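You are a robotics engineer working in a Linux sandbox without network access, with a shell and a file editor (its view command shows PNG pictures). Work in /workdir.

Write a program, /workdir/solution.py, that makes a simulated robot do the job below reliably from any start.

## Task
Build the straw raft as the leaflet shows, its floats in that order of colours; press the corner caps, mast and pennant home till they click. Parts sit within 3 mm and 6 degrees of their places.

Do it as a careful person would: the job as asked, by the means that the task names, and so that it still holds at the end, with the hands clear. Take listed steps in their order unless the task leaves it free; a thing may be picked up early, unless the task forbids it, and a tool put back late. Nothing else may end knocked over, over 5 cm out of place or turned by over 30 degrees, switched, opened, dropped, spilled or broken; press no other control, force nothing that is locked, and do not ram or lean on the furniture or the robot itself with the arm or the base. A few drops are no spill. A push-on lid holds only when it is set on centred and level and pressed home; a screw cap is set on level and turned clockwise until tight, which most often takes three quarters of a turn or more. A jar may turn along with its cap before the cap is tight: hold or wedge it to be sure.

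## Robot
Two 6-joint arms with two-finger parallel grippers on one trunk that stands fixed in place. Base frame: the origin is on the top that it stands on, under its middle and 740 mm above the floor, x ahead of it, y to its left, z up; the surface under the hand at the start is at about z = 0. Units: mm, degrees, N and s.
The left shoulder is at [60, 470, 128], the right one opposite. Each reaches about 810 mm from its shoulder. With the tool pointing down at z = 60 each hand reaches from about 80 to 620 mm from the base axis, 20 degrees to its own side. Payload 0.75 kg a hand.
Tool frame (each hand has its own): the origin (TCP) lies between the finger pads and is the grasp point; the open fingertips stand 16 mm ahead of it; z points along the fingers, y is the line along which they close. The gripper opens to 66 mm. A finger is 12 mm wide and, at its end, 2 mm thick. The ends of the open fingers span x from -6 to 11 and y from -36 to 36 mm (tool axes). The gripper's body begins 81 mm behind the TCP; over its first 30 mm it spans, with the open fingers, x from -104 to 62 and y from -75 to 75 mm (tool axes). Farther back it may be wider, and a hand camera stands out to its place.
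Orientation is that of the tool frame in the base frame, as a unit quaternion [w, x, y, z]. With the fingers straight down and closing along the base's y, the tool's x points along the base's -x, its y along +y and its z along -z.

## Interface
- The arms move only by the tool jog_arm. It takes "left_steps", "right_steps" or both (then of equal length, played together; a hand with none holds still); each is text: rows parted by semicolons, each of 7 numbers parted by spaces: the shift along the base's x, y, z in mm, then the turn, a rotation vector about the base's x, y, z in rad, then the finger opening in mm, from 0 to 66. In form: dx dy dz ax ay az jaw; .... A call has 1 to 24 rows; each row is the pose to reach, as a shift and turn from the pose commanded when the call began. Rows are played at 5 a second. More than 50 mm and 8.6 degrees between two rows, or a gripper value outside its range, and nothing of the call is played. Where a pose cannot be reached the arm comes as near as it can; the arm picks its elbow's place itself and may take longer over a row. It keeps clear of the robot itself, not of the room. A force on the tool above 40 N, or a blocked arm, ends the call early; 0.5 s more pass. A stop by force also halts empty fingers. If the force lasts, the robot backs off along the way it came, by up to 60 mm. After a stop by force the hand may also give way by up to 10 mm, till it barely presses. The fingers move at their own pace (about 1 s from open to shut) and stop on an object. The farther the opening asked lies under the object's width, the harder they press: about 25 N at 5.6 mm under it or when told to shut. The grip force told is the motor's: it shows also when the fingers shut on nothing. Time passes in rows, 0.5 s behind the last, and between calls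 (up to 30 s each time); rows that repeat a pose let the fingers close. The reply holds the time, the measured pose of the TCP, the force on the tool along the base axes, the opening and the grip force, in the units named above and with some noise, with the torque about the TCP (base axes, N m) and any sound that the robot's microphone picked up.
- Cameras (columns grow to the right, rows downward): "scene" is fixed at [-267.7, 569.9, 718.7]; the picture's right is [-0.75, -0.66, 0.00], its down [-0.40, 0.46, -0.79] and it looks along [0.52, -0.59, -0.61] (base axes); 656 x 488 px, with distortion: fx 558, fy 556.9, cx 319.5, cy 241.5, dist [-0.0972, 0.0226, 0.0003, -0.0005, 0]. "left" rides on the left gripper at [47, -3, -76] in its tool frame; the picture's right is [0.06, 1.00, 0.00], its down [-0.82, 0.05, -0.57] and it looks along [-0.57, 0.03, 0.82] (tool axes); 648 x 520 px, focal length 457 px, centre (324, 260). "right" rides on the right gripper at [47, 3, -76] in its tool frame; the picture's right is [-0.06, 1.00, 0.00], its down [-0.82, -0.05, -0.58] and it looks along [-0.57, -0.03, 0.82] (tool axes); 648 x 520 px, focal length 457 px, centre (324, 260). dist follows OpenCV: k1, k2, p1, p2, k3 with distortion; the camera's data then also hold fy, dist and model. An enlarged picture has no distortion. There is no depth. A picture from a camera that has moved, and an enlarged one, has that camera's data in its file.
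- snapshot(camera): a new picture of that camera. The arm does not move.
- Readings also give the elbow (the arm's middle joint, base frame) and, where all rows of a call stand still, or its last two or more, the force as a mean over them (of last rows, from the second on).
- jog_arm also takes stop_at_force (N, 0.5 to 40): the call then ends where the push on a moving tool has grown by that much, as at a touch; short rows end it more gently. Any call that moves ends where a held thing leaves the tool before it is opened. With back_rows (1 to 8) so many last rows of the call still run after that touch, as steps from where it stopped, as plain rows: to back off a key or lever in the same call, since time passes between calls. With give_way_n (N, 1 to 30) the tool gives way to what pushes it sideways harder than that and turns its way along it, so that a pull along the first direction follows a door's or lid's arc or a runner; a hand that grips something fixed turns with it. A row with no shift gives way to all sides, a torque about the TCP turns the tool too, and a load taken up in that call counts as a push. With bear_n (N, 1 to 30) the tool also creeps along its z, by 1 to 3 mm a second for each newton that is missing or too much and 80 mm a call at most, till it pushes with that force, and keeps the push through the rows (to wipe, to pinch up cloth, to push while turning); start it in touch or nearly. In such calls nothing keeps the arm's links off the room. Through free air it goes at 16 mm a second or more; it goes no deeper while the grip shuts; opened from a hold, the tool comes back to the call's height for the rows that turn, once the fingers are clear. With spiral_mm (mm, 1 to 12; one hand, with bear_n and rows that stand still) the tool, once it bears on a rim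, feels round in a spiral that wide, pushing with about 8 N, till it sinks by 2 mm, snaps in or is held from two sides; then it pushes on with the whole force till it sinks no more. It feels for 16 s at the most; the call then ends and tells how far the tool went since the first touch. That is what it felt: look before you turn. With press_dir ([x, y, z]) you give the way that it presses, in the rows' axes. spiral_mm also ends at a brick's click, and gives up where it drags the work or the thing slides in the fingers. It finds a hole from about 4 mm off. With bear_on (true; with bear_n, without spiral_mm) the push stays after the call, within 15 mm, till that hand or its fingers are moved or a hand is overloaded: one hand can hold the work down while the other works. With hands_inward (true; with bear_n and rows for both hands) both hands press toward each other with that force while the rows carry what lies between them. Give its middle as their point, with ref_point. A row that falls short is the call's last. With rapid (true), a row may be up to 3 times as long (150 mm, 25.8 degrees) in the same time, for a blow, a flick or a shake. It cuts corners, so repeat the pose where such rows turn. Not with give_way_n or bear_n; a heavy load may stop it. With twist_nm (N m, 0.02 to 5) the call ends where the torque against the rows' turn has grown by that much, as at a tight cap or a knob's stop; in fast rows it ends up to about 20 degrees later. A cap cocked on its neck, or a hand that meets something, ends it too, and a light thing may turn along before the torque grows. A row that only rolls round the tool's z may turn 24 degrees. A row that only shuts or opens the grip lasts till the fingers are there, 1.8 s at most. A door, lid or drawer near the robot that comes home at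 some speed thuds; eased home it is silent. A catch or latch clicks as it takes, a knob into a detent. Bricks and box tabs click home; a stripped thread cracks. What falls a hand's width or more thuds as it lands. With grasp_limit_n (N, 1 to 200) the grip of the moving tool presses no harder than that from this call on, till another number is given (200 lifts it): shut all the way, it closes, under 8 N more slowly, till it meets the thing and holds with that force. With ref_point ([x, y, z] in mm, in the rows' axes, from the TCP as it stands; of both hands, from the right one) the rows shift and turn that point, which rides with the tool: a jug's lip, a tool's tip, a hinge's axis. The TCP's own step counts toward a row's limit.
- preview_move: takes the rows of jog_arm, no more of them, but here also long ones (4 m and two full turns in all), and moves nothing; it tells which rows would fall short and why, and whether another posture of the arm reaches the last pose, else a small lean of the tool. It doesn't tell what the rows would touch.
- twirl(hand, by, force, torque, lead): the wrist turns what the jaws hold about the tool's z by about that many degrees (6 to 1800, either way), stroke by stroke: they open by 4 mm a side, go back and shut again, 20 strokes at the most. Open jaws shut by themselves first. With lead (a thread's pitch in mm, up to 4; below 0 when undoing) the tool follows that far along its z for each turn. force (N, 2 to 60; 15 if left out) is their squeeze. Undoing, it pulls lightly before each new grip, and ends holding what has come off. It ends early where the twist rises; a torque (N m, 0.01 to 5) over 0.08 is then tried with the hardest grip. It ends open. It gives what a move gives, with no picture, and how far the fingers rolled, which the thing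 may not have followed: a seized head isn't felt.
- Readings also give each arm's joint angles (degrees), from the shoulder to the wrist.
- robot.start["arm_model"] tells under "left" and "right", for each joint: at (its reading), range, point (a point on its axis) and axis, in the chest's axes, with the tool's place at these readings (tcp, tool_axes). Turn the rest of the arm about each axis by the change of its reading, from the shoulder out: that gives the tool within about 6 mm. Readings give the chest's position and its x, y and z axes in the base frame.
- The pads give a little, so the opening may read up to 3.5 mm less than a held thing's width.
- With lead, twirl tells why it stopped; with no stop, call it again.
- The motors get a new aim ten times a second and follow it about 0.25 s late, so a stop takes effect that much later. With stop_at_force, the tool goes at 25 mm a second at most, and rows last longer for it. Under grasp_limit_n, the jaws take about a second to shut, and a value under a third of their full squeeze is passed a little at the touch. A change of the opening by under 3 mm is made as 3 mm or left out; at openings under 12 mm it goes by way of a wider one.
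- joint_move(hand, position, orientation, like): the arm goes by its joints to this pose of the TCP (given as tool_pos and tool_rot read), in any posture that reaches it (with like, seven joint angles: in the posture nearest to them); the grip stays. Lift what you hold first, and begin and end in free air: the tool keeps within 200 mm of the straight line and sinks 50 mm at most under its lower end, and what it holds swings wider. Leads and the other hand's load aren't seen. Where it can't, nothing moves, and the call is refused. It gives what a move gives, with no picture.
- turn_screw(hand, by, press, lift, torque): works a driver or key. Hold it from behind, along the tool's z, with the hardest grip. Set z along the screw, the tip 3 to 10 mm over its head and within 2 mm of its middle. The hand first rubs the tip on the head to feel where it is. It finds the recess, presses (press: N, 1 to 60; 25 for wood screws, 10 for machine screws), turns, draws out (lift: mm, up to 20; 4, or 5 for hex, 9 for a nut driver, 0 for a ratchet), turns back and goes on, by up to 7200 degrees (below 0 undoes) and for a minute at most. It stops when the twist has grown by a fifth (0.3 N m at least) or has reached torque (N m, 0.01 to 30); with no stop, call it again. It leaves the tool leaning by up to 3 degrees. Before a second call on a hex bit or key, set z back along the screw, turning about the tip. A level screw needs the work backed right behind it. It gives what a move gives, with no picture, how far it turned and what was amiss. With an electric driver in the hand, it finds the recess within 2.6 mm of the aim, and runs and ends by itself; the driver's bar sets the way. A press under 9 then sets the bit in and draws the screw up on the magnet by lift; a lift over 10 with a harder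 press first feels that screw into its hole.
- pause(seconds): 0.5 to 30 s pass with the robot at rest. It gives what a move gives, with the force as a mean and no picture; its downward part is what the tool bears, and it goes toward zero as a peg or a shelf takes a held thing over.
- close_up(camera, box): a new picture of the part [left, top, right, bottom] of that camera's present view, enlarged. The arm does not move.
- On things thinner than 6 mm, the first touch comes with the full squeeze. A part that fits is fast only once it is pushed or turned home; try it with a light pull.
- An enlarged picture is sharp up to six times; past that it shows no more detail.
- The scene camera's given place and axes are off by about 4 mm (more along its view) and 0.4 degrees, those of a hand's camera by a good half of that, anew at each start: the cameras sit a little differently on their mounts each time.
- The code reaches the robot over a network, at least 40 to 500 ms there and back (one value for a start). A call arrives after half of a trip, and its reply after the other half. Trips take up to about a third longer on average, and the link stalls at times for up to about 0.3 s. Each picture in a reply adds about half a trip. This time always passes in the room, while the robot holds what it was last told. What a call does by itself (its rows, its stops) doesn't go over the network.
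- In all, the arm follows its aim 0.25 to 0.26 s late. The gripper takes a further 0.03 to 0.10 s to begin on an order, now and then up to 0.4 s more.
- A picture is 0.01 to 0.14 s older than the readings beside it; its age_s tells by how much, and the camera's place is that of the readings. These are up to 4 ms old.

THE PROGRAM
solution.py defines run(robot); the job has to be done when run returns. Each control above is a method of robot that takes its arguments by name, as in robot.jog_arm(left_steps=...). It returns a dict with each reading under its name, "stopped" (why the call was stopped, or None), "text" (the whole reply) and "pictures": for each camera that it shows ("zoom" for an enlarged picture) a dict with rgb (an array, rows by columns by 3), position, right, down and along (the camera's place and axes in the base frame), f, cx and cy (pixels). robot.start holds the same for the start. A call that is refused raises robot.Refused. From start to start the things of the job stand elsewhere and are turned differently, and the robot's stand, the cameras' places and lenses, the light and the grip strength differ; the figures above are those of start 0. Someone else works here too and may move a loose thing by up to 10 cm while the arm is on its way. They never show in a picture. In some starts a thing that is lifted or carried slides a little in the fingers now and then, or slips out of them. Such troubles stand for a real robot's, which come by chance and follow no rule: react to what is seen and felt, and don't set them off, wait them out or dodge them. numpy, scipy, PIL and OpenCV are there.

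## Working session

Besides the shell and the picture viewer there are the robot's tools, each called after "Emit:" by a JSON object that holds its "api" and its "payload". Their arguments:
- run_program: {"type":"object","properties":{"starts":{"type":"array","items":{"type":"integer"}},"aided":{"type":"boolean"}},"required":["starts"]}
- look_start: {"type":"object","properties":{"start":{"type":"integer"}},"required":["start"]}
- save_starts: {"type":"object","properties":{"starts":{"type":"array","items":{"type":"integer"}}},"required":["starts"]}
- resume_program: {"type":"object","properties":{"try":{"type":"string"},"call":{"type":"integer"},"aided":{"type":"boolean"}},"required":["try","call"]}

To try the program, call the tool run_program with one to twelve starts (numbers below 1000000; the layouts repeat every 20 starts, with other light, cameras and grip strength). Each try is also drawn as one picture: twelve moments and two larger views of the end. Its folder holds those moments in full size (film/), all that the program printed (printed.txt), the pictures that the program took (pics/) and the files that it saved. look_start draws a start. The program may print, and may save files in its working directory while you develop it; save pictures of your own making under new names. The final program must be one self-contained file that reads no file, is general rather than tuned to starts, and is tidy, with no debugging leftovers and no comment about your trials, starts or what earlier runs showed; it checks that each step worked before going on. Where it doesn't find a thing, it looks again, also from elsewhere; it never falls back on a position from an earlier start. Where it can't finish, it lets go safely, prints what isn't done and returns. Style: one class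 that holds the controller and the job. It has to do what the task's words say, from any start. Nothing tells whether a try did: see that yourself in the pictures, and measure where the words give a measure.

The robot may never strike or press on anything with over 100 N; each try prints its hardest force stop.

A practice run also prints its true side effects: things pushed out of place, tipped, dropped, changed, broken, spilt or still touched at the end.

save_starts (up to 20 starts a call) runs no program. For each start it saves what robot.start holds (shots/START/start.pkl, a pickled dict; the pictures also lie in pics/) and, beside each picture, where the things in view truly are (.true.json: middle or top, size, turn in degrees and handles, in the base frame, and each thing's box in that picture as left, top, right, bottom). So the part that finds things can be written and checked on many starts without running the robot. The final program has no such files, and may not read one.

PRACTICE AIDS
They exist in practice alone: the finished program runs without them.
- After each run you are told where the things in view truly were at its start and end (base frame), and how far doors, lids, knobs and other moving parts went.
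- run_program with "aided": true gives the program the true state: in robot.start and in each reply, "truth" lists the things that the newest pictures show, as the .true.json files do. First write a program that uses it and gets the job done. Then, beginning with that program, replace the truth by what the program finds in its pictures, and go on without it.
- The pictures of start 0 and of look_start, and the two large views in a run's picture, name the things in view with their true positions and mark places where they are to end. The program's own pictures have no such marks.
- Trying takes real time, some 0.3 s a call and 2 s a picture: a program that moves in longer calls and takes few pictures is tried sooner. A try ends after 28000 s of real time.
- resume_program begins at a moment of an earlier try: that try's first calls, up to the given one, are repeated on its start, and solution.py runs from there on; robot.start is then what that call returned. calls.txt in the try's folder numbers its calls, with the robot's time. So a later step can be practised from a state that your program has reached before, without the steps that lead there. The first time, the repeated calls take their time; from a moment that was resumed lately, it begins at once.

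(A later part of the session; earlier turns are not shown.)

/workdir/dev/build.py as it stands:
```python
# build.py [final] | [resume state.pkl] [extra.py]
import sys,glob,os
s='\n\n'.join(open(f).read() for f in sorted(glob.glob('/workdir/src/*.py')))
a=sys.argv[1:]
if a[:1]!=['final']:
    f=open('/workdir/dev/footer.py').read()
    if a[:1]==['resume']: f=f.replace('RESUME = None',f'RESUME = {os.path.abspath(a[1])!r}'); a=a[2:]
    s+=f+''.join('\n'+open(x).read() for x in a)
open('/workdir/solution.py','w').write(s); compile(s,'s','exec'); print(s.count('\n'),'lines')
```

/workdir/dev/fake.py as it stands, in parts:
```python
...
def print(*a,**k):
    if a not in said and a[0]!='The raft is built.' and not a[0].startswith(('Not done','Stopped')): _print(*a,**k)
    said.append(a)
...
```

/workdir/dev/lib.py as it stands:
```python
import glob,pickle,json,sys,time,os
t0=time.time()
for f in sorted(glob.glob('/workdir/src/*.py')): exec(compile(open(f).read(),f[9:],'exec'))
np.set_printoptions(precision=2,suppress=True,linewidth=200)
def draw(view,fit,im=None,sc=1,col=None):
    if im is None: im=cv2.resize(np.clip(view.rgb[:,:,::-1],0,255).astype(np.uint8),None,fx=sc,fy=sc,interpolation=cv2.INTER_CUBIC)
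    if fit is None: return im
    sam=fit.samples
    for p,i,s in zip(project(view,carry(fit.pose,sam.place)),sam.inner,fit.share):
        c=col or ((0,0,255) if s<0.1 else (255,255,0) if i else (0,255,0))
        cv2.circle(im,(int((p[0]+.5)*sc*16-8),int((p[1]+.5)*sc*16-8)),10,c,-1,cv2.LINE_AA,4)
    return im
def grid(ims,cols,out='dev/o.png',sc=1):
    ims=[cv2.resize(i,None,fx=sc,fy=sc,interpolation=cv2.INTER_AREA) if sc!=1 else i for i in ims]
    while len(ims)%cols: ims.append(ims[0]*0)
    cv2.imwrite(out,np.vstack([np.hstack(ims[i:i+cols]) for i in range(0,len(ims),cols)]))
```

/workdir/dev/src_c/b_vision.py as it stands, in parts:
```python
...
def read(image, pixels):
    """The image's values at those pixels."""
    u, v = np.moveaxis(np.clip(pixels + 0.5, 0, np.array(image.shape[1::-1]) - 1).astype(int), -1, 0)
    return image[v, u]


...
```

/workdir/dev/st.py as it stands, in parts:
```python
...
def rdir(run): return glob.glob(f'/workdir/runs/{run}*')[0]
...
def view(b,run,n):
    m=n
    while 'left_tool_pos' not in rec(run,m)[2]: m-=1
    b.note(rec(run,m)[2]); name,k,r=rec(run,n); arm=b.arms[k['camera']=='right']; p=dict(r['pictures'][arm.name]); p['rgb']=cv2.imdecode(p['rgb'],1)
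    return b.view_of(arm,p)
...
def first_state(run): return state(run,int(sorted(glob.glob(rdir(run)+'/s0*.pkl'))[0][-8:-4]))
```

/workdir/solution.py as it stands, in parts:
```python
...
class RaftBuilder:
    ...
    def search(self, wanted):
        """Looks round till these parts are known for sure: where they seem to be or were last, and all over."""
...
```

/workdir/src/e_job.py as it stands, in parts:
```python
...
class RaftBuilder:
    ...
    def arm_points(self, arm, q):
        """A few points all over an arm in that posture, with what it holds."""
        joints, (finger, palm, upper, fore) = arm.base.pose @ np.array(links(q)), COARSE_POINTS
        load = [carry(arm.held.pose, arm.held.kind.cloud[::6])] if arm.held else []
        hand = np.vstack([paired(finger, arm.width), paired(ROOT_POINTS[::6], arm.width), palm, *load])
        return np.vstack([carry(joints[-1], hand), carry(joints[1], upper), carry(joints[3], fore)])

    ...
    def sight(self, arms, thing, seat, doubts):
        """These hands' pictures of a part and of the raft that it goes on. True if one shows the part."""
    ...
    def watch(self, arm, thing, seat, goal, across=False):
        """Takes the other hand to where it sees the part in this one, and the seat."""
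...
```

View /workdir/dev/o.png

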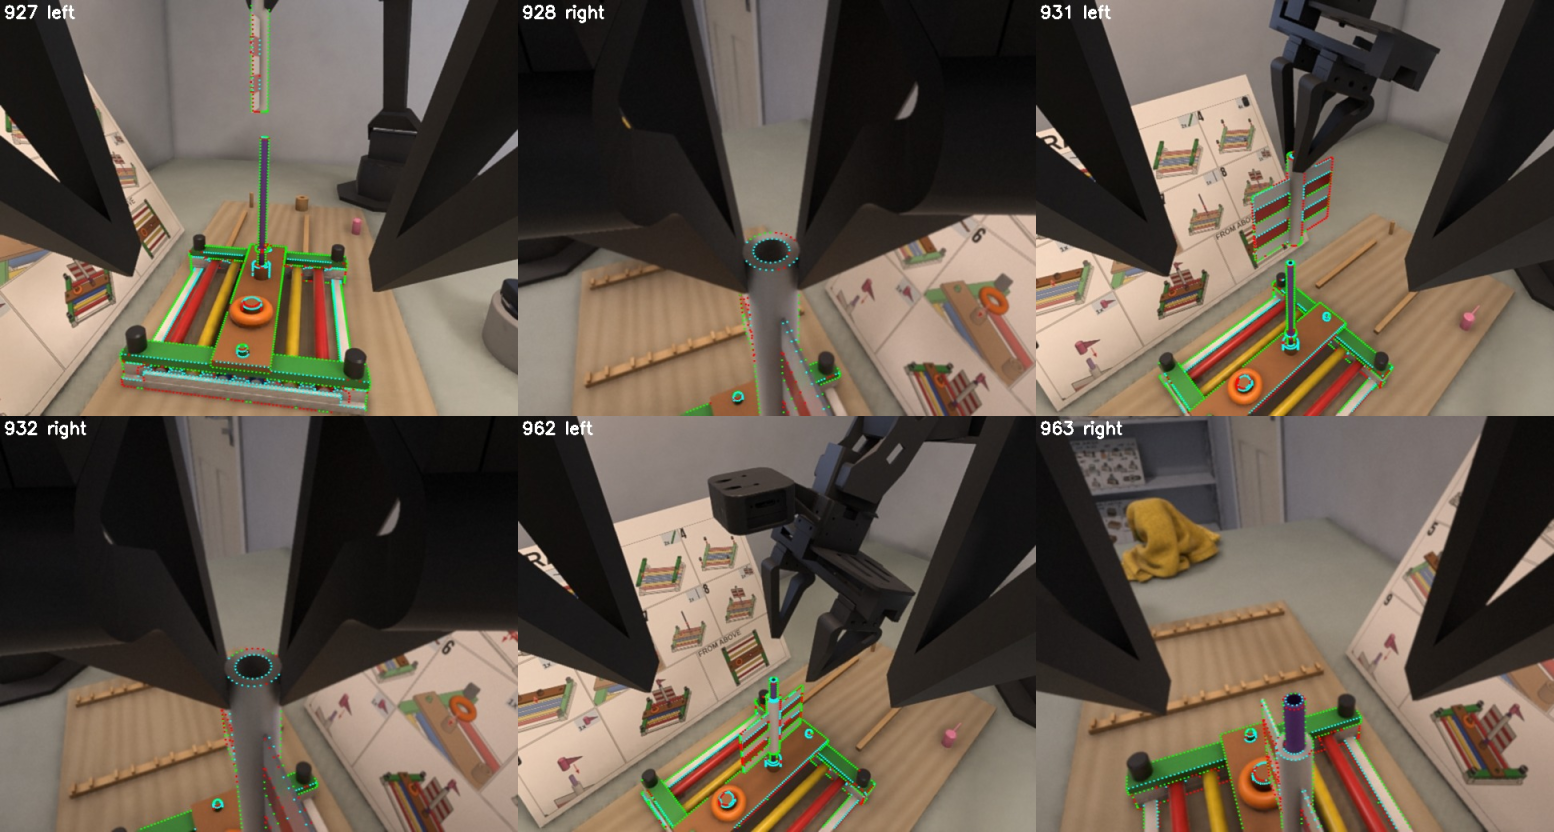

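```bash
cd /workdir; grep -h "REVIEW" runs/0[23]*/log.txt | tail -45 | python3 -c "
import sys,re,collections,numpy as np
d=collections.defaultdict(list)
for l in sys.stdin:
    for n,a,b in re.findall(r'(\w+) ([\d.]+)/([\d.]+)',l): d[n].append((float(a),float(b)))
for n,v in d.items(): v=np.array(v); print(n,len(v),'mm mean %.1f max %.1f  deg mean %.1f max %.1f'%(v[:,0].mean(),v[:,0].max(),v[:,1].mean(),v[:,1].max()))
"; grep -h REVIEW runs/03[789]*/log.txt | cut -c1-260; grep -n "TRUNK\|ARM_BASE" src/[a-d]*.py; cat dev/all.sh; time bash dev/all.sh 2>&1 | cut -c1-200
```

```text
red 90 mm mean 0.7 max 2.9  deg mean 0.2 max 0.7
yel 90 mm mean 0.8 max 1.6  deg mean 0.2 max 1.5
blu 90 mm mean 0.7 max 1.3  deg mean 0.2 max 0.7
bar 90 mm mean 0.7 max 1.1  deg mean 0.2 max 0.6
cap 180 mm mean 0.4 max 0.9  deg mean 0.3 max 0.8
dec 45 mm mean 0.8 max 1.1  deg mean 0.5 max 1.0
rin 45 mm mean 1.1 max 2.3  deg mean 0.7 max 1.9
mas 45 mm mean 0.8 max 1.7  deg mean 0.5 max 1.2
sai 45 mm mean 0.7 max 2.7  deg mean 1.6 max 3.8
pen 45 mm mean 0.4 max 1.4  deg mean 0.8 max 2.7
1006  1105 REVIEW red 0.8/0.3 yel 0.8/0.4 blu 0.5/0.1 blu 0.7/0.1 yel 0.7/0.3 red 0.2/0.1 bar 0.8/0.2 bar 1.0/0.1 cap 0.2/0.2 cap 0.4/0.4 cap 0.5/0.7 cap 0.2/0.2 dec 0.5/0.7 rin 1.7/1.1 mas 1.4/0.1 sai 0.5/3.3 pen 0.3/1.5
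1055  1074 REVIEW red 0.9/0.1 yel 0.8/0.5 blu 0.5/0.1 blu 0.7/0.1 yel 0.6/0.1 red 0.3/0.4 bar 0.8/0.2 bar 1.1/0.1 cap 0.4/0.1 cap 0.4/0.3 cap 0.7/0.5 cap 0.5/0.4 dec 0.7/0.5 rin 1.7/0.9 mas 1.2/0.1 sai 0.9/2.2 pen 0.4/0.7
1010  1038 REVIEW red 0.7/0.2 yel 0.6/0.2 blu 0.6/0.1 blu 0.7/0.1 yel 0.5/0.3 red 0.4/0.3 bar 0.7/0.2 bar 0.9/0.1 cap 0.4/0.1 cap 0.2/0.6 cap 0.5/0.5 cap 0.5/0.3 dec 0.7/0.3 rin 1.8/1.6 mas 0.9/0.5 sai 0.2/1.6 pen 1.0/0.6
src/d_arm.py:20:ARM_BASE, UPPER_ARM, FOREARM = (shape(box(*span, 50).solids) for span in (
src/d_arm.py:22:TRUNK = shape(turned([(55, 0), (55, 600)], 50).solids)
cd /workdir; (python3 dev/fake.py 0 1 2 3 4 5 6 7 8 9 > /tmp/f1.txt 2>&1 & python3 dev/fake.py 10 11 12 13 14 15 16 17 18 19 > /tmp/f2.txt 2>&1; wait); cat /tmp/f1.txt /tmp/f2.txt | cut -c1-200 | sed 's/Trying again: //; s/  */ /g'
The parts measure up to 0.2 mm and 1.7 degrees from their places.
== 0: cpu 26 robot 838 calls 663 pics 123 bar r lean 30 ODD w8 k0; cap l lean 30 ODD w16 k2; deck r lean 15 ODD w16.8 k0
The parts measure up to 0.7 mm and 0.7 degrees from their places.
== 1: cpu 26 robot 857 calls 668 pics 123 
The parts measure up to 0.5 mm and 1.7 degrees from their places.
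== 2: cpu 33 robot 926 calls 713 pics 127 cap l lean 50 VIA [125. 218. 8.] z0; cap l lean 25 ODD w16 k3; deck r lean 30 ODD w16.8 k0
The parts measure up to 0.2 mm and 0.6 degrees from their places.
== 3: cpu 24 robot 834 calls 659 pics 123 bar r lean 30 ODD w8 k0; deck r lean 15 ODD w16.8 k0
The parts measure up to 0.2 mm and 1.2 degrees from their places.
== 4: cpu 25 robot 844 calls 674 pics 123 bar r lean 30 ODD w8 k0; deck r lean 15 ODD w16.8 k0
The parts measure up to 0.5 mm and 1.0 degrees from their places.
== 5: cpu 29 robot 867 calls 696 pics 127 bar l lean 30 ODD w8 k0; cap r lean 50 VIA [ 172. -191. 17.] z0; deck r lean 0 ODD w16.8 k0
The parts measure up to 0.3 mm and 1.1 degrees from their places.
== 6: cpu 25 robot 832 calls 658 pics 123 cap l lean 50 ODD w16 k7; deck r lean 0 ODD w16.8 k0
The parts measure up to 0.5 mm and 1.2 degrees from their places.
== 7: cpu 25 robot 850 calls 677 pics 123 bar r lean 30 ODD w8 k0; deck r lean 15 ODD w16.8 k0
The parts measure up to 0.6 mm and 1.2 degrees from their places.
== 8: cpu 24 robot 865 calls 687 pics 123 bar r lean 30 ODD w8 k0
The parts measure up to 0.5 mm and 1.7 degrees from their places.
== 9: cpu 24 robot 874 calls 675 pics 123 bar r lean 30 ODD w8 k0; deck r lean 15 ODD w16.8 k0
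The parts measure up to 0.5 mm and 1.7 degrees from their places.
== 10: cpu 26 robot 862 calls 681 pics 123 bar r lean 30 ODD w8 k0; cap l lean 20 ODD w16 k2
The parts measure up to 0.3 mm and 1.7 degrees from their places.
== 11: cpu 27 robot 876 calls 685 pics 123 deck r lean 30 ODD w16.8 k0
The parts measure up to 0.3 mm and 1.6 degrees from their places.
== 12: cpu 25 robot 863 calls 683 pics 123 bar r lean 30 ODD w8 k0; deck r lean 15 ODD w16.8 k0
The parts measure up to 1.2 mm and 0.6 degrees from their places.
== 13: cpu 27 robot 843 calls 665 pics 123 cap l lean 30 ODD w16 k7; deck r lean 30 ODD w16.8 k0
The parts measure up to 0.5 mm and 0.7 degrees from their places.
== 14: cpu 25 robot 821 calls 656 pics 123 bar l lean 30 ODD w8 k0
The parts measure up to 0.2 mm and 0.6 degrees from their places.
== 15: cpu 25 robot 849 calls 670 pics 123 bar r lean 30 ODD w8 k0; deck r lean 15 ODD w16.8 k0
The parts measure up to 0.5 mm and 1.1 degrees from their places.
== 16: cpu 25 robot 826 calls 662 pics 123 deck r lean 0 ODD w16.8 k0
The parts measure up to 0.6 mm and 0.6 degrees from their places.
== 17: cpu 25 robot 829 calls 661 pics 123 bar l lean 30 ODD w8 k0; deck r lean 15 ODD w16.8 k0
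The parts measure up to 0.4 mm and 1.7 degrees from their places.
== 18: cpu 24 robot 870 calls 688 pics 123 deck r lean 30 ODD w16.8 k0
The parts measure up to 0.5 mm and 0.6 degrees from their places.
== 19: cpu 24 robot 845 calls 659 pics 123 bar r lean 16 ODD w8 k0
real	4m27.610s
user	8m34.721s
sys	0m6.139s
```

```bash
cd /workdir; ls runs/039_start156/film; python3 - <<'E'
exec(open('dev/st.py').read())
b=first_state('039')
for n in (927,931):
    v=view(b,'039',n); a=b.arms[0]
    P=b.arm_points(a,a.q); print(n,a.q.round(),'min radius from base axis',np.hypot(*P[:,:2].T).min().round(), P[np.hypot(*P[:,:2].T).argmin()].round())
E
```

```text
00_932s.png
01_932s.png
02_981s.png
03_981s.png
04_981s.png
05_981s.png
06_1033s.png
07_1033s.png
08_1033s.png
09_1033s.png
10_1046s.png
11_1046s.png
927 [-34. -26. 125. -29.  61.  60.] min radius from base axis 289.0 [224. 183. 363.]
931 [-81.   5.  53.  11. 108. -30.] min radius from base axis 99.0 [ 72.  68. 475.]
```

```bash
cd /workdir; grep "REVIEW" runs/0[23]*/log.txt | grep -E "sai (1\.[5-9]|2\.[0-9])|red 2|rin 2" | sed 's/ *REVIEW.*dec/ dec/' | cut -c1-150; r=$(grep -l -E "REVIEW.*sai 2\.7" runs/0[23]*/log.txt | head -1); echo $r; tail -75 $r | grep -E "sail|mast|pennant|REVIEW|misfit" | cut -c1-170; grep -h "measure up to" runs/03[016]*/printed.txt | sed 's/The parts measure up to //; s/ degrees.*//' | tr '\n' ';'
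```

```text
runs/023_start43/log.txt:957   958 dec 1.1/0.3 rin 2.3/1.4 mas 0.5/0.2 sai 0.3/2.6 pen 0.3/0.4
runs/024_start56/log.txt:915  1268 dec 0.9/0.5 rin 2.0/0.7 mas 1.4/0.4 sai 2.7/3.3 pen 0.2/0.6
runs/026_start80/log.txt:928  1008 dec 0.6/0.3 rin 0.7/0.1 mas 1.2/1.1 sai 1.5/0.8 pen 1.4/0.8
runs/029_start105/log.txt:900   939 dec 1.0/0.3 rin 1.9/1.4 mas 0.5/0.1 sai 0.6/0.6 pen 0.3/0.9
runs/024_start56/log.txt
890  1237    see r890 pennant n107 m0.93 d[0.1 0.4 0.1][-0.  -0.7  0.9] sd2.6>[0.1 0.  0.2][0.2 0.3 0.1]
894  1242    see l894 mast n43 m0.77 d[0.2 0.1 0. ][-0.1  0.1 -0. ] sd0.4>[0.2 0.4 0.2][0.2 0.1 0. ]
894  1242    see l894 pennant n63 m0.88 d[-0.2  0.2 -0.7][0.  0.5 0.5] sd1.3>[0.6 1.3 0.3][0.3 0.9 4.9]
895  1242    see r895 mast n28 m1.00 d[-0.1 -0.1  0. ][ 0. -0. -0.] sd0.5>[0.2 0.3 0.3][0.2 0.1 0. ]
895  1242    see r895 pennant n105 m0.81 d[-0.2 -0.1  0.2][-0.1 -0.7 -0.5] sd1.3>[0.1 0.  0.2][0.2 0.3 0.1]
911  1262    see l911 mast n27 m0.89 d[0. 0. 0.][-0.   0.1  0. ] sd0.5>[0.2 0.4 0.3][0.3 0.1 0. ]
911  1262    see l911 pennant n77 m1.00 d[-0.4  3.   0.2][-0.4 -0.9  5.8] sd3.2>[1.2 1.8 0.4][0.7 1.2 7.1]
912  1262    see r912 pennant n127 m1.00 d[-1.2 -1.6  0.3][-0.2 -0.3 -5.8] sd1.8>[0.2 0.1 0.3][0.3 0.4 0.2]
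912  1262    misfit pennant [0. 0. 0.] 0.0
912  1262 insert<887 right pennant   tcp[284 -33 266] lean11 w66.0 f[ 0  0 -1]
913  1262   see l913 mast n19 m0.89 d[0.1 0.1 0. ][-0.  0.  0.] sd0.7>[0.3 0.6 0.5][0.4 0.2 0. ]
913  1262   see l913 sail n224 m0.40 d[ 0.2 -0.7  0. ][ 0.1 -0.3  0.7] sd0.5>[0.4 0.1 0.2][0.2 0.3 0.2]
913  1262   see l913 pennant n77 m1.00 d[-0.2 -0.3 -0. ][ 0.  -0.6 -0.6] sd2.7>[0.5 2.6 0.3][ 0.6  0.9 10.3]
915  1268   MISS r915 mast n62 m0.20
915  1268   see r915 sail n246 m0.51 d[-1.6 -1.  -2.1][-0.3 -3.8 -1.5] sd3.8>[1.8 0.4 1.8][0.3 0.6 0.2]
915  1268   see r915 pennant n143 m0.92 d[ 0.2 -0.  -0.1][0.  0.2 0.1] sd2.6>[0.3 0.1 0.2][0.5 0.6 0.4]
915  1268 REVIEW red 2.9/0.2 yel 0.4/0.3 blu 0.4/0.2 blu 1.0/0.0 yel 0.3/0.3 red 1.2/0.0 bar 0.9/0.2 bar 1.0/0.4 cap 0.4/0.7 cap 0.8/0.4 cap 0.3/0.1 cap 0.4/0.5 dec 0.9/0
1.1 mm and 0.6;1.9 mm and 5.9;1.8 mm and 2.5;1.5 mm and 1.3;1.3 mm and 1.9;1.4 mm and 2.1;1.3 mm and 1.4;0.9 mm and 2.5;1.5 mm and 0.9;1.1 mm and 2.9;1.7 mm and 3.6;1.3 mm and 1.6;1.4 mm and 0.9;0.9 mm and 1.6;1.2 mm and 1.9;1.3 mm and 1.2;1.1 mm and 1.2;1.9 mm and 3.3;1.3 mm and 1.3;1.1 mm and 1.0;1.2 mm and 1.4;1.3 mm and 3.0;1.1 mm and 3.2;1.4 mm and 1.2;3.0 mm and 1.4;2.8 mm and 1.3;0.9 mm and 0.7;2.8 mm and 2.9;2.0 mm and 2.3;1.3 mm and 0.7;1.0 mm and 2.6;2.5 mm and 1.5;1.1 mm and 1.4;1.0 mm and 1.7;1.2 mm and 2.2;2.3 mm and 3.4;
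```

```bash
cd /workdir
python3 dev/build.py
```

```text
2079 lines
```

Emit:
{"api": "run_program", "payload": {"starts": [142,145,155,179]}}

```text
start 142: the program ran to its end; ended at 1288 s after 1051 calls; force stops 0; side effects: none; picture: runs/040_start142/film.png
truly, at the start (base frame, mm): red float middle [295.0, 350.0, 23.0], turned -90.0 degrees; yellow float middle [381.0, 350.0, 23.0], turned -90.0 degrees; blue float middle [252.0, 350.0, 23.0], turned -90.0 degrees; blue float middle [424.0, 350.0, 23.0], turned -90.0 degrees; yellow float middle [467.0, 350.0, 23.0], turned -90.0 degrees; red float middle [338.0, 350.0, 23.0], turned -90.0 degrees; green clamp bar middle [385.0, -55.0, 27.0], turned -90.0 degrees; green clamp bar middle [385.0, -105.0, 27.0], turned -90.0 degrees; brown deck middle [385.0, -168.0, 28.0], turned 0.0 degrees; orange life ring middle [372.0, -328.0, 6.0], turned 179.0 degrees; striped sail middle [435.0, -230.0, 54.0], turned 0.0 degrees; black corner cap middle [194.0, 352.0, 9.0], turned -159.0 degrees; black corner cap middle [195.0, 44.0, 8.0], turned 83.0 degrees; black corner cap middle [190.0, -148.0, 9.0], turned -33.0 degrees; purple mast middle [340.0, -235.0, 84.0], turned -90.0 degrees; pink pennant middle [250.0, -154.0, 21.0], turned -90.0 degrees
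truly, at the end (base frame, mm): red float middle [315.0, 100.0, 23.0], turned -90.0 degrees; yellow float middle [419.0, 99.0, 23.0], turned -90.0 degrees; blue float middle [393.0, 99.0, 23.0], turned -90.0 degrees; blue float middle [367.0, 100.0, 23.0], turned -90.0 degrees; yellow float middle [341.0, 100.0, 23.0], turned -90.0 degrees; red float middle [445.0, 100.0, 23.0], turned -90.0 degrees; green clamp bar middle [380.0, 190.0, 40.0], turned 90.0 degrees; green clamp bar middle [379.0, 8.0, 40.0], turned -90.0 degrees; brown deck middle [379.0, 98.0, 49.0], turned -90.0 degrees; orange life ring middle [379.0, 142.0, 49.0], turned 121.0 degrees; striped sail middle [379.0, 74.0, 125.0], turned 91.0 degrees; black corner cap middle [467.0, 8.0, 47.0], turned -155.0 degrees; black corner cap middle [293.0, 191.0, 47.0], turned -18.0 degrees; black corner cap middle [467.0, 190.0, 47.0], turned 14.0 degrees; black corner cap middle [293.0, 9.0, 47.0], turned 79.0 degrees; purple mast middle [379.0, 73.0, 119.0], turned -106.0 degrees
1049 The parts measure up to 1.1 mm and 1.3 degrees from their places. | 1051 The raft is built. | cpu 115

start 145: the program ran to its end; ended at 1174 s after 950 calls; force stops 0; side effects: none; picture: runs/040_start145/film.png
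truly, at the start (base frame, mm): red float middle [195.0, 250.0, 23.0], turned -90.0 degrees; yellow float middle [281.0, 250.0, 23.0], turned -90.0 degrees; blue float middle [152.0, 250.0, 23.0], turned -90.0 degrees; blue float middle [324.0, 250.0, 23.0], turned -90.0 degrees; yellow float middle [367.0, 250.0, 23.0], turned -90.0 degrees; red float middle [238.0, 250.0, 23.0], turned -90.0 degrees; green clamp bar middle [411.0, -65.0, 10.0], turned 1.0 degrees; green clamp bar middle [285.0, -205.0, 27.0], turned -90.0 degrees; brown deck middle [315.0, -400.0, 11.0], turned 173.0 degrees; orange life ring middle [65.0, -165.0, 6.0], turned 172.0 degrees; striped sail middle [335.0, -330.0, 54.0], turned 0.0 degrees; black corner cap middle [110.0, -60.0, 9.0], turned -33.0 degrees; black corner cap middle [104.0, 208.0, 9.0], turned -105.0 degrees; black corner cap middle [78.0, -56.0, 9.0], turned -175.0 degrees; black corner cap middle [428.0, -267.0, 9.0], turned 21.0 degrees; purple mast middle [240.0, -335.0, 84.0], turned -90.0 degrees
truly, at the end (base frame, mm): red float middle [344.0, 1.0, 23.0], turned -90.0 degrees; yellow float middle [318.0, 1.0, 23.0], turned -90.0 degrees; blue float middle [292.0, 1.0, 23.0], turned -90.0 degrees; blue float middle [266.0, 2.0, 23.0], turned -90.0 degrees; yellow float middle [240.0, 2.0, 23.0], turned -90.0 degrees; red float middle [214.0, 2.0, 23.0], turned -90.0 degrees; green clamp bar middle [280.0, 93.0, 40.0], turned 90.0 degrees; green clamp bar middle [279.0, -89.0, 40.0], turned -90.0 degrees; brown deck middle [279.0, 3.0, 49.0], turned -91.0 degrees; orange life ring middle [280.0, 49.0, 49.0], turned 148.0 degrees; striped sail middle [279.0, -22.0, 125.0], turned 90.0 degrees; black corner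 cap middle [366.0, -90.0, 47.0], turned 18.0 degrees; black corner cap middle [366.0, 92.0, 47.0], turned -57.0 degrees; black corner cap middle [192.0, -89.0, 47.0], turned -99.0 degrees; black corner cap middle [192.0, 93.0, 47.0], turned -154.0 degrees; purple mast middle [279.0, -22.0, 119.0], turned 126.0 degrees
948 The parts measure up to 0.9 mm and 1.0 degrees from their places. | 950 The raft is built. | cpu 72

start 155: the program ran to its end; ended at 1016 s after 1010 calls; force stops 0; side effects: none; picture: runs/040_start155/film.png
truly, at the start (base frame, mm): red float middle [295.0, 250.0, 23.0], turned -90.0 degrees; yellow float middle [381.0, 250.0, 23.0], turned -90.0 degrees; blue float middle [252.0, 250.0, 23.0], turned -90.0 degrees; blue float middle [424.0, 250.0, 23.0], turned -90.0 degrees; yellow float middle [467.0, 250.0, 23.0], turned -90.0 degrees; red float middle [338.0, 250.0, 23.0], turned -90.0 degrees; green clamp bar middle [200.0, -334.0, 17.0], turned 87.0 degrees; green clamp bar middle [339.0, -168.0, 27.0], turned -66.0 degrees; brown deck middle [385.0, -268.0, 28.0], turned 0.0 degrees; orange life ring middle [134.0, -141.0, 6.0], turned 84.0 degrees; striped sail middle [435.0, -330.0, 54.0], turned 0.0 degrees; black corner cap middle [212.0, -25.0, 9.0], turned -73.0 degrees; black corner cap middle [203.0, 80.0, 9.0], turned 64.0 degrees; black corner cap middle [178.0, 248.0, 9.0], turned 24.0 degrees; black corner cap middle [201.0, -279.0, 9.0], turned -102.0 degrees; purple mast middle [340.0, -335.0, 84.0], turned -90.0 degrees
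truly, at the end (base frame, mm): red float middle [312.0, 0.0, 23.0], turned -88.0 degrees; yellow float middle [338.0, 1.0, 23.0], turned -89.0 degrees; blue float middle [390.0, 2.0, 23.0], turned -89.0 degrees; blue float middle [363.0, 2.0, 23.0], turned -89.0 degrees; yellow float middle [416.0, 2.0, 23.0], turned -89.0 degrees; red float middle [442.0, 4.0, 23.0], turned -89.0 degrees; green clamp bar middle [378.0, -90.0, 40.0], turned 91.0 degrees; green clamp bar middle [374.0, 92.0, 40.0], turned -89.0 degrees; brown deck middle [375.0, 0.0, 49.0], turned -89.0 degrees; orange life ring middle [374.0, 44.0, 49.0], turned 104.0 degrees; striped sail middle [376.0, -25.0, 125.0], turned 89.0 degrees; black corner cap middle [466.0, -88.0, 47.0], turned -49.0 degrees; black corner cap middle [461.0, 94.0, 47.0], turned 93.0 degrees; black corner cap middle [287.0, 90.0, 47.0], turned 31.0 degrees; black corner cap middle [292.0, -92.0, 47.0], turned -101.0 degrees; purple mast middle [376.0, -25.0, 119.0], turned -87.0 degrees
90 the red float sits 5.5 mm and 0 degrees off. | 519 the cap is no longer where it was. | 1008 The parts measure up to 0.9 mm and 1.8 degrees from their places. | 1010 The raft is built. | cpu 79

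start 179: the program ran to its end; ended at 886 s after 897 calls; force stops 0; side effects: none; picture: runs/040_start179/film.png
truly, at the start (base frame, mm): red float middle [245.0, 300.0, 23.0], turned -90.0 degrees; yellow float middle [331.0, 300.0, 23.0], turned -90.0 degrees; blue float middle [202.0, 300.0, 23.0], turned -90.0 degrees; blue float middle [374.0, 300.0, 23.0], turned -90.0 degrees; yellow float middle [417.0, 300.0, 23.0], turned -90.0 degrees; red float middle [288.0, 300.0, 23.0], turned -90.0 degrees; green clamp bar middle [420.0, -334.0, 13.0], turned -97.0 degrees; green clamp bar middle [194.0, -97.0, 21.0], turned -91.0 degrees; brown deck middle [136.0, -257.0, 16.0], turned -101.0 degrees; orange life ring middle [391.0, -358.0, 6.0], turned 3.0 degrees; striped sail middle [385.0, -280.0, 54.0], turned 0.0 degrees; black corner cap middle [159.0, 279.0, 9.0], turned -4.0 degrees; black corner cap middle [149.0, -19.0, 9.0], turned -30.0 degrees; black corner cap middle [314.0, -218.0, 18.0], turned 163.0 degrees; black corner cap middle [207.0, -59.0, 18.0], turned 8.0 degrees; purple mast middle [290.0, -285.0, 84.0], turned -90.0 degrees
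truly, at the end (base frame, mm): red float middle [394.0, 52.0, 23.0], turned -90.0 degrees; yellow float middle [291.0, 51.0, 23.0], turned -90.0 degrees; blue float middle [343.0, 51.0, 23.0], turned -89.0 degrees; blue float middle [317.0, 51.0, 23.0], turned 90.0 degrees; yellow float middle [369.0, 51.0, 23.0], turned -89.0 degrees; red float middle [264.0, 50.0, 23.0], turned -89.0 degrees; green clamp bar middle [330.0, -40.0, 40.0], turned -90.0 degrees; green clamp bar middle [328.0, 142.0, 40.0], turned 90.0 degrees; brown deck middle [328.0, 50.0, 49.0], turned -90.0 degrees; orange life ring middle [328.0, 94.0, 49.0], turned 24.0 degrees; striped sail middle [328.0, 25.0, 125.0], turned -92.0 degrees; black corner cap middle [416.0, 143.0, 47.0], turned -25.0 degrees; black corner cap middle [242.0, 141.0, 47.0], turned -10.0 degrees; black corner cap middle [243.0, -41.0, 47.0], turned -174.0 degrees; black corner cap middle [417.0, -39.0, 47.0], turned -2.0 degrees; purple mast middle [328.0, 25.0, 119.0], turned -93.0 degrees
397 the bar was not gripped. | 895 The parts measure up to 0.8 mm and 1.9 degrees from their places. | 897 The raft is built. | cpu 65
```

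```bash
cd /workdir; diff -r src dev/src_c | head -50; for r in runs/040_*; do echo $r; sed -n '/ADVANCE sail/,/ADVANCE pennant/p' $r/log.txt | grep -E "station|see .* mast|misfit|ease 106|MISS .* (sail|mast)" | cut -c1-150; done
```

```text
diff -r src/e_job.py dev/src_c/e_job.py
516,517c516
<     def station(self, arm, point, marks, distances, turns=range(-60, 61, 20), floor=0, keep_off=(), but=(),
<                 across=False):
---
>     def station(self, arm, point, marks, distances, turns=range(-60, 61, 20), floor=0, keep_off=(), but=()):
519c518
<         arm's coming postures; if so asked, to look across its present line of sight. False if there is no place."""
---
>         arm's coming postures. False if there is no such place."""
541,543d539
<         if across:
<             sides = unit((tools @ mount)[:, :2, 3] - point[:2])
<             worth *= 1 - (sides @ sides[-1]) ** 2
796c792
<     def watch(self, arm, thing, seat, goal, across=False):
---
>     def watch(self, arm, thing, seat, goal, turns=range(-60, 61, 20)):
805,806c801
<                             (190, 240, 300, 370), keep_off=coming, but=[thing, self.frame, *self.carriers(seat)],
<                             across=across)
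---
>                             (190, 240, 300, 370), turns, keep_off=coming, but=[thing, self.frame, *self.carriers(seat)])
829,830d823
<             if thing.name == "sail" or thing.tries > 1:     # one picture tells little along its line of sight
<                 self.watch(arm, thing, seat, goal(), across=True)
runs/040_start142
954  1175  station<953 left -> True  tcp[346 175 300] lean17 w66.0 f[-8  8 -8]
955  1175    see l955 mast n148 m0.88 d[ 0.  -0.5  0.2][0.  0.1 0. ] sd1.4>[0.2 0.3 0.5][0.2 0.1 0. ]
956  1175    see r956 mast n63 m1.00 d[0.1 0.1 0.1][ 0.1 -0.   0. ] sd0.5>[0.1 0.1 0.5][0.1 0.1 0. ]
961  1184  station<960 left -> True  tcp[240  97 347] lean19 w66.0 f[  5 -17  11]
962  1184    see l962 mast n147 m0.91 d[0.3 0.1 0.1][-0.1  0.1 -0. ] sd0.5>[0.2 0.2 0.4][0.1 0.1 0. ]
963  1184    see r963 mast n57 m1.00 d[0. 0. 0.][0. 0. 0.] sd0.5>[0.2 0.1 0.4][0.1 0.2 0. ]
973  1194    ease 106: 115/0.7 114/0.8 111/0.2 107/1.0 105/0.8
990  1211    see l990 mast n50 m0.88 d[ 0.1  0.1 -0.1][-0.1  0.  -0. ] sd0.5>[0.2 0.2 0.4][0.1 0.1 0. ]
991  1211    see r991 mast n45 m0.83 d[-0.2 -0.  -0.2][ 0.  -0.1 -0. ] sd0.4>[0.2 0.1 0.3][0.1 0.1 0. ]
991  1211    misfit sail [0.3 0.  0.3] 1.1
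runs/040_start145
868  1077  station<868 left -> True  tcp[260 235 201] lean32 w65.9 f[0 0 0]
869  1077    see l869 mast n143 m0.96 d[-1.  -1.   0.7][ 0.8 -0.5  0. ] sd1.4>[0.9 0.7 0.3][0.5 0.7 0. ]
875  1086  station<874 left -> True  tcp[144 108 386] lean18 w65.9 f[  0  10 -11]
876  1086    see l876 mast n149 m0.93 d[1.3 0.9 0.3][-0.7  0.9 -0. ] sd1.0>[0.1 0.3 0.4][0.2 0.1 0. ]
883  1093    ease 106: 116/0.9 112/1.2F8 108/1.0F8 105/0.7F8
901  1112    see l901 mast n52 m0.94 d[-0.3  0.2 -0.1][-0.1 -0.2 -0. ] sd0.4>[0.1 0.3 0.4][0.2 0.1 0. ]
902  1112    see r902 mast n42 m0.95 d[0.2 0.1 0.2][-0.   0.1  0. ] sd0.5>[0.3 0.2 0.3][0.1 0.1 0. ]
902  1112    misfit sail [ 0.6  0.4 -0. ] 0.2
runs/040_start155
928   935  station<927 left -> True  tcp[337 152 290] lean31 w66.0 f[-8  6 -4]
929   935    see l929 mast n146 m0.94 d[-0.6 -0.4  0.3][ 0.1 -0.1 -0. ] sd1.4>[0.4 0.4 0.4][0.2 0.3 0. ]
933   941  station<932 left -> True  tcp[226  89 393] lean19 w66.0 f[  5 -18  16]
934   941    see l934 mast n147 m0.85 d[0.3 0.1 0.2][-0.1  0.1  0. ] sd0.5>[0.1 0.4 0.4][0.2 0.1 0. ]
944   949    ease 106: 117/0.9F9 115/0.9F7 113/0.7F8 110/0.5F8 107/0.5F8 106/0.7F8
962   964    see l962 mast n59 m0.82 d[ 0.   0.2 -0.1][-0.1  0.1  0. ] sd0.5>[0.1 0.4 0.4][0.2 0.1 0. ]
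963   964    see r963 mast n39 m0.96 d[ 0.2 -0.4  0.1][ 0.2  0.1 -0. ] sd0.5>[0.4 0.2 0.3][0.1 0.2 0. ]
963   964    misfit sail [ 0.2 -0.3 -0.1] 2.0
runs/040_start179
809   803  station<808 left -> True  tcp[241 186 396] lean17 w65.9 f[ -3   6 -10]
810   803    see l810 mast n147 m0.93 d[-0.3  0.2  0.1][-0.1 -0.  -0. ] sd1.4>[0.4 0.2 0.5][0.1 0.2 0. ]
818   811  station<817 left -> True  tcp[367 277 338] lean34 w65.9 f[ 0 -1  4]
819   811    see l819 mast n142 m0.94 d[-0.   0.2  0.4][ 0.1 -0.1 -0. ] sd0.6>[0.5 0.2 0.4][0.1 0.2 0. ]
830   819    ease 106: 117/0.4 116/1.0 112/0.3 110/0.3 107/0.6 104/0.5
847   834    see l847 mast n50 m0.88 d[-0. -0. -0.][0. 0. 0.] sd0.6>[0.5 0.2 0.4][0.1 0.2 0. ]
848   834    see r848 mast n37 m0.91 d[ 0.1 -0.6  0.5][ 0.2  0.1 -0. ] sd0.6>[0.4 0.3 0.2][0.2 0.2 0. ]
848   834    misfit sail [ 0.8 -0.2 -0.2] 1.4
```

```bash
cd /workdir; python3 - <<'E'
exec(open('dev/st.py').read())
import re
for run in ('040_start142','040_start145','040_start155','040_start179'):
    log=open(rdir(run)+'/log.txt').read()
    print(run, re.search(r'REVIEW.*dec (.*)',log).group(1))
E
python3 dev/build.py final; cp solution.py dev/final_d.py; awk 'length>120' solution.py | wc -l; python3 -m pyflakes solution.py 2>&1 | head; grep -n -i -E "open\(|pickle|start [0-9]|trial|debug|earlier run|truth" solution.py | head; sed -n 1,30p solution.py
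```

```text
040_start142 0.6/0.4 rin 0.9/1.3 mas 0.8/0.1 sai 0.7/1.2 pen 0.3/0.5
040_start145 0.7/0.6 rin 0.7/0.4 mas 0.9/0.2 sai 0.7/0.3 pen 0.8/1.0
040_start155 0.9/0.4 rin 0.9/1.8 mas 0.3/0.3 sai 0.2/1.8 pen 0.2/0.8
040_start179 0.6/0.3 rin 0.7/0.8 mas 0.4/0.3 sai 0.7/1.9 pen 0.2/1.0
1957 lines
0
python3.13: No module named pyflakes
"""Builds the straw raft with two arms.

The hand cameras find each part by its colour and measure it by fitting the edges of its shape. One Kalman filter
holds the places of all things together with the errors of both arms. One hand carries a part while the other
hand's camera watches it against its seat; the part is then eased in by the readings, and checked afterwards.
Units: mm, degrees, N.
"""
from itertools import product
from types import SimpleNamespace as Record

import cv2
import numpy as np
from scipy.linalg import block_diag
from scipy.optimize import linear_sum_assignment
from scipy.spatial import ConvexHull
from scipy.spatial.distance import cdist
from scipy.spatial.transform import Rotation

UP = np.array([0.0, 0.0, 1.0])


# ---------------------------------------------------------------- rigid motions

def pose(turn=None, shift=None):
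    """A 4 x 4 pose from a rotation matrix and a position."""
    out = np.eye(4)
    if turn is not None:
        out[:3, :3] = turn
    if shift is not None:
        out[:3, 3] = shift
```

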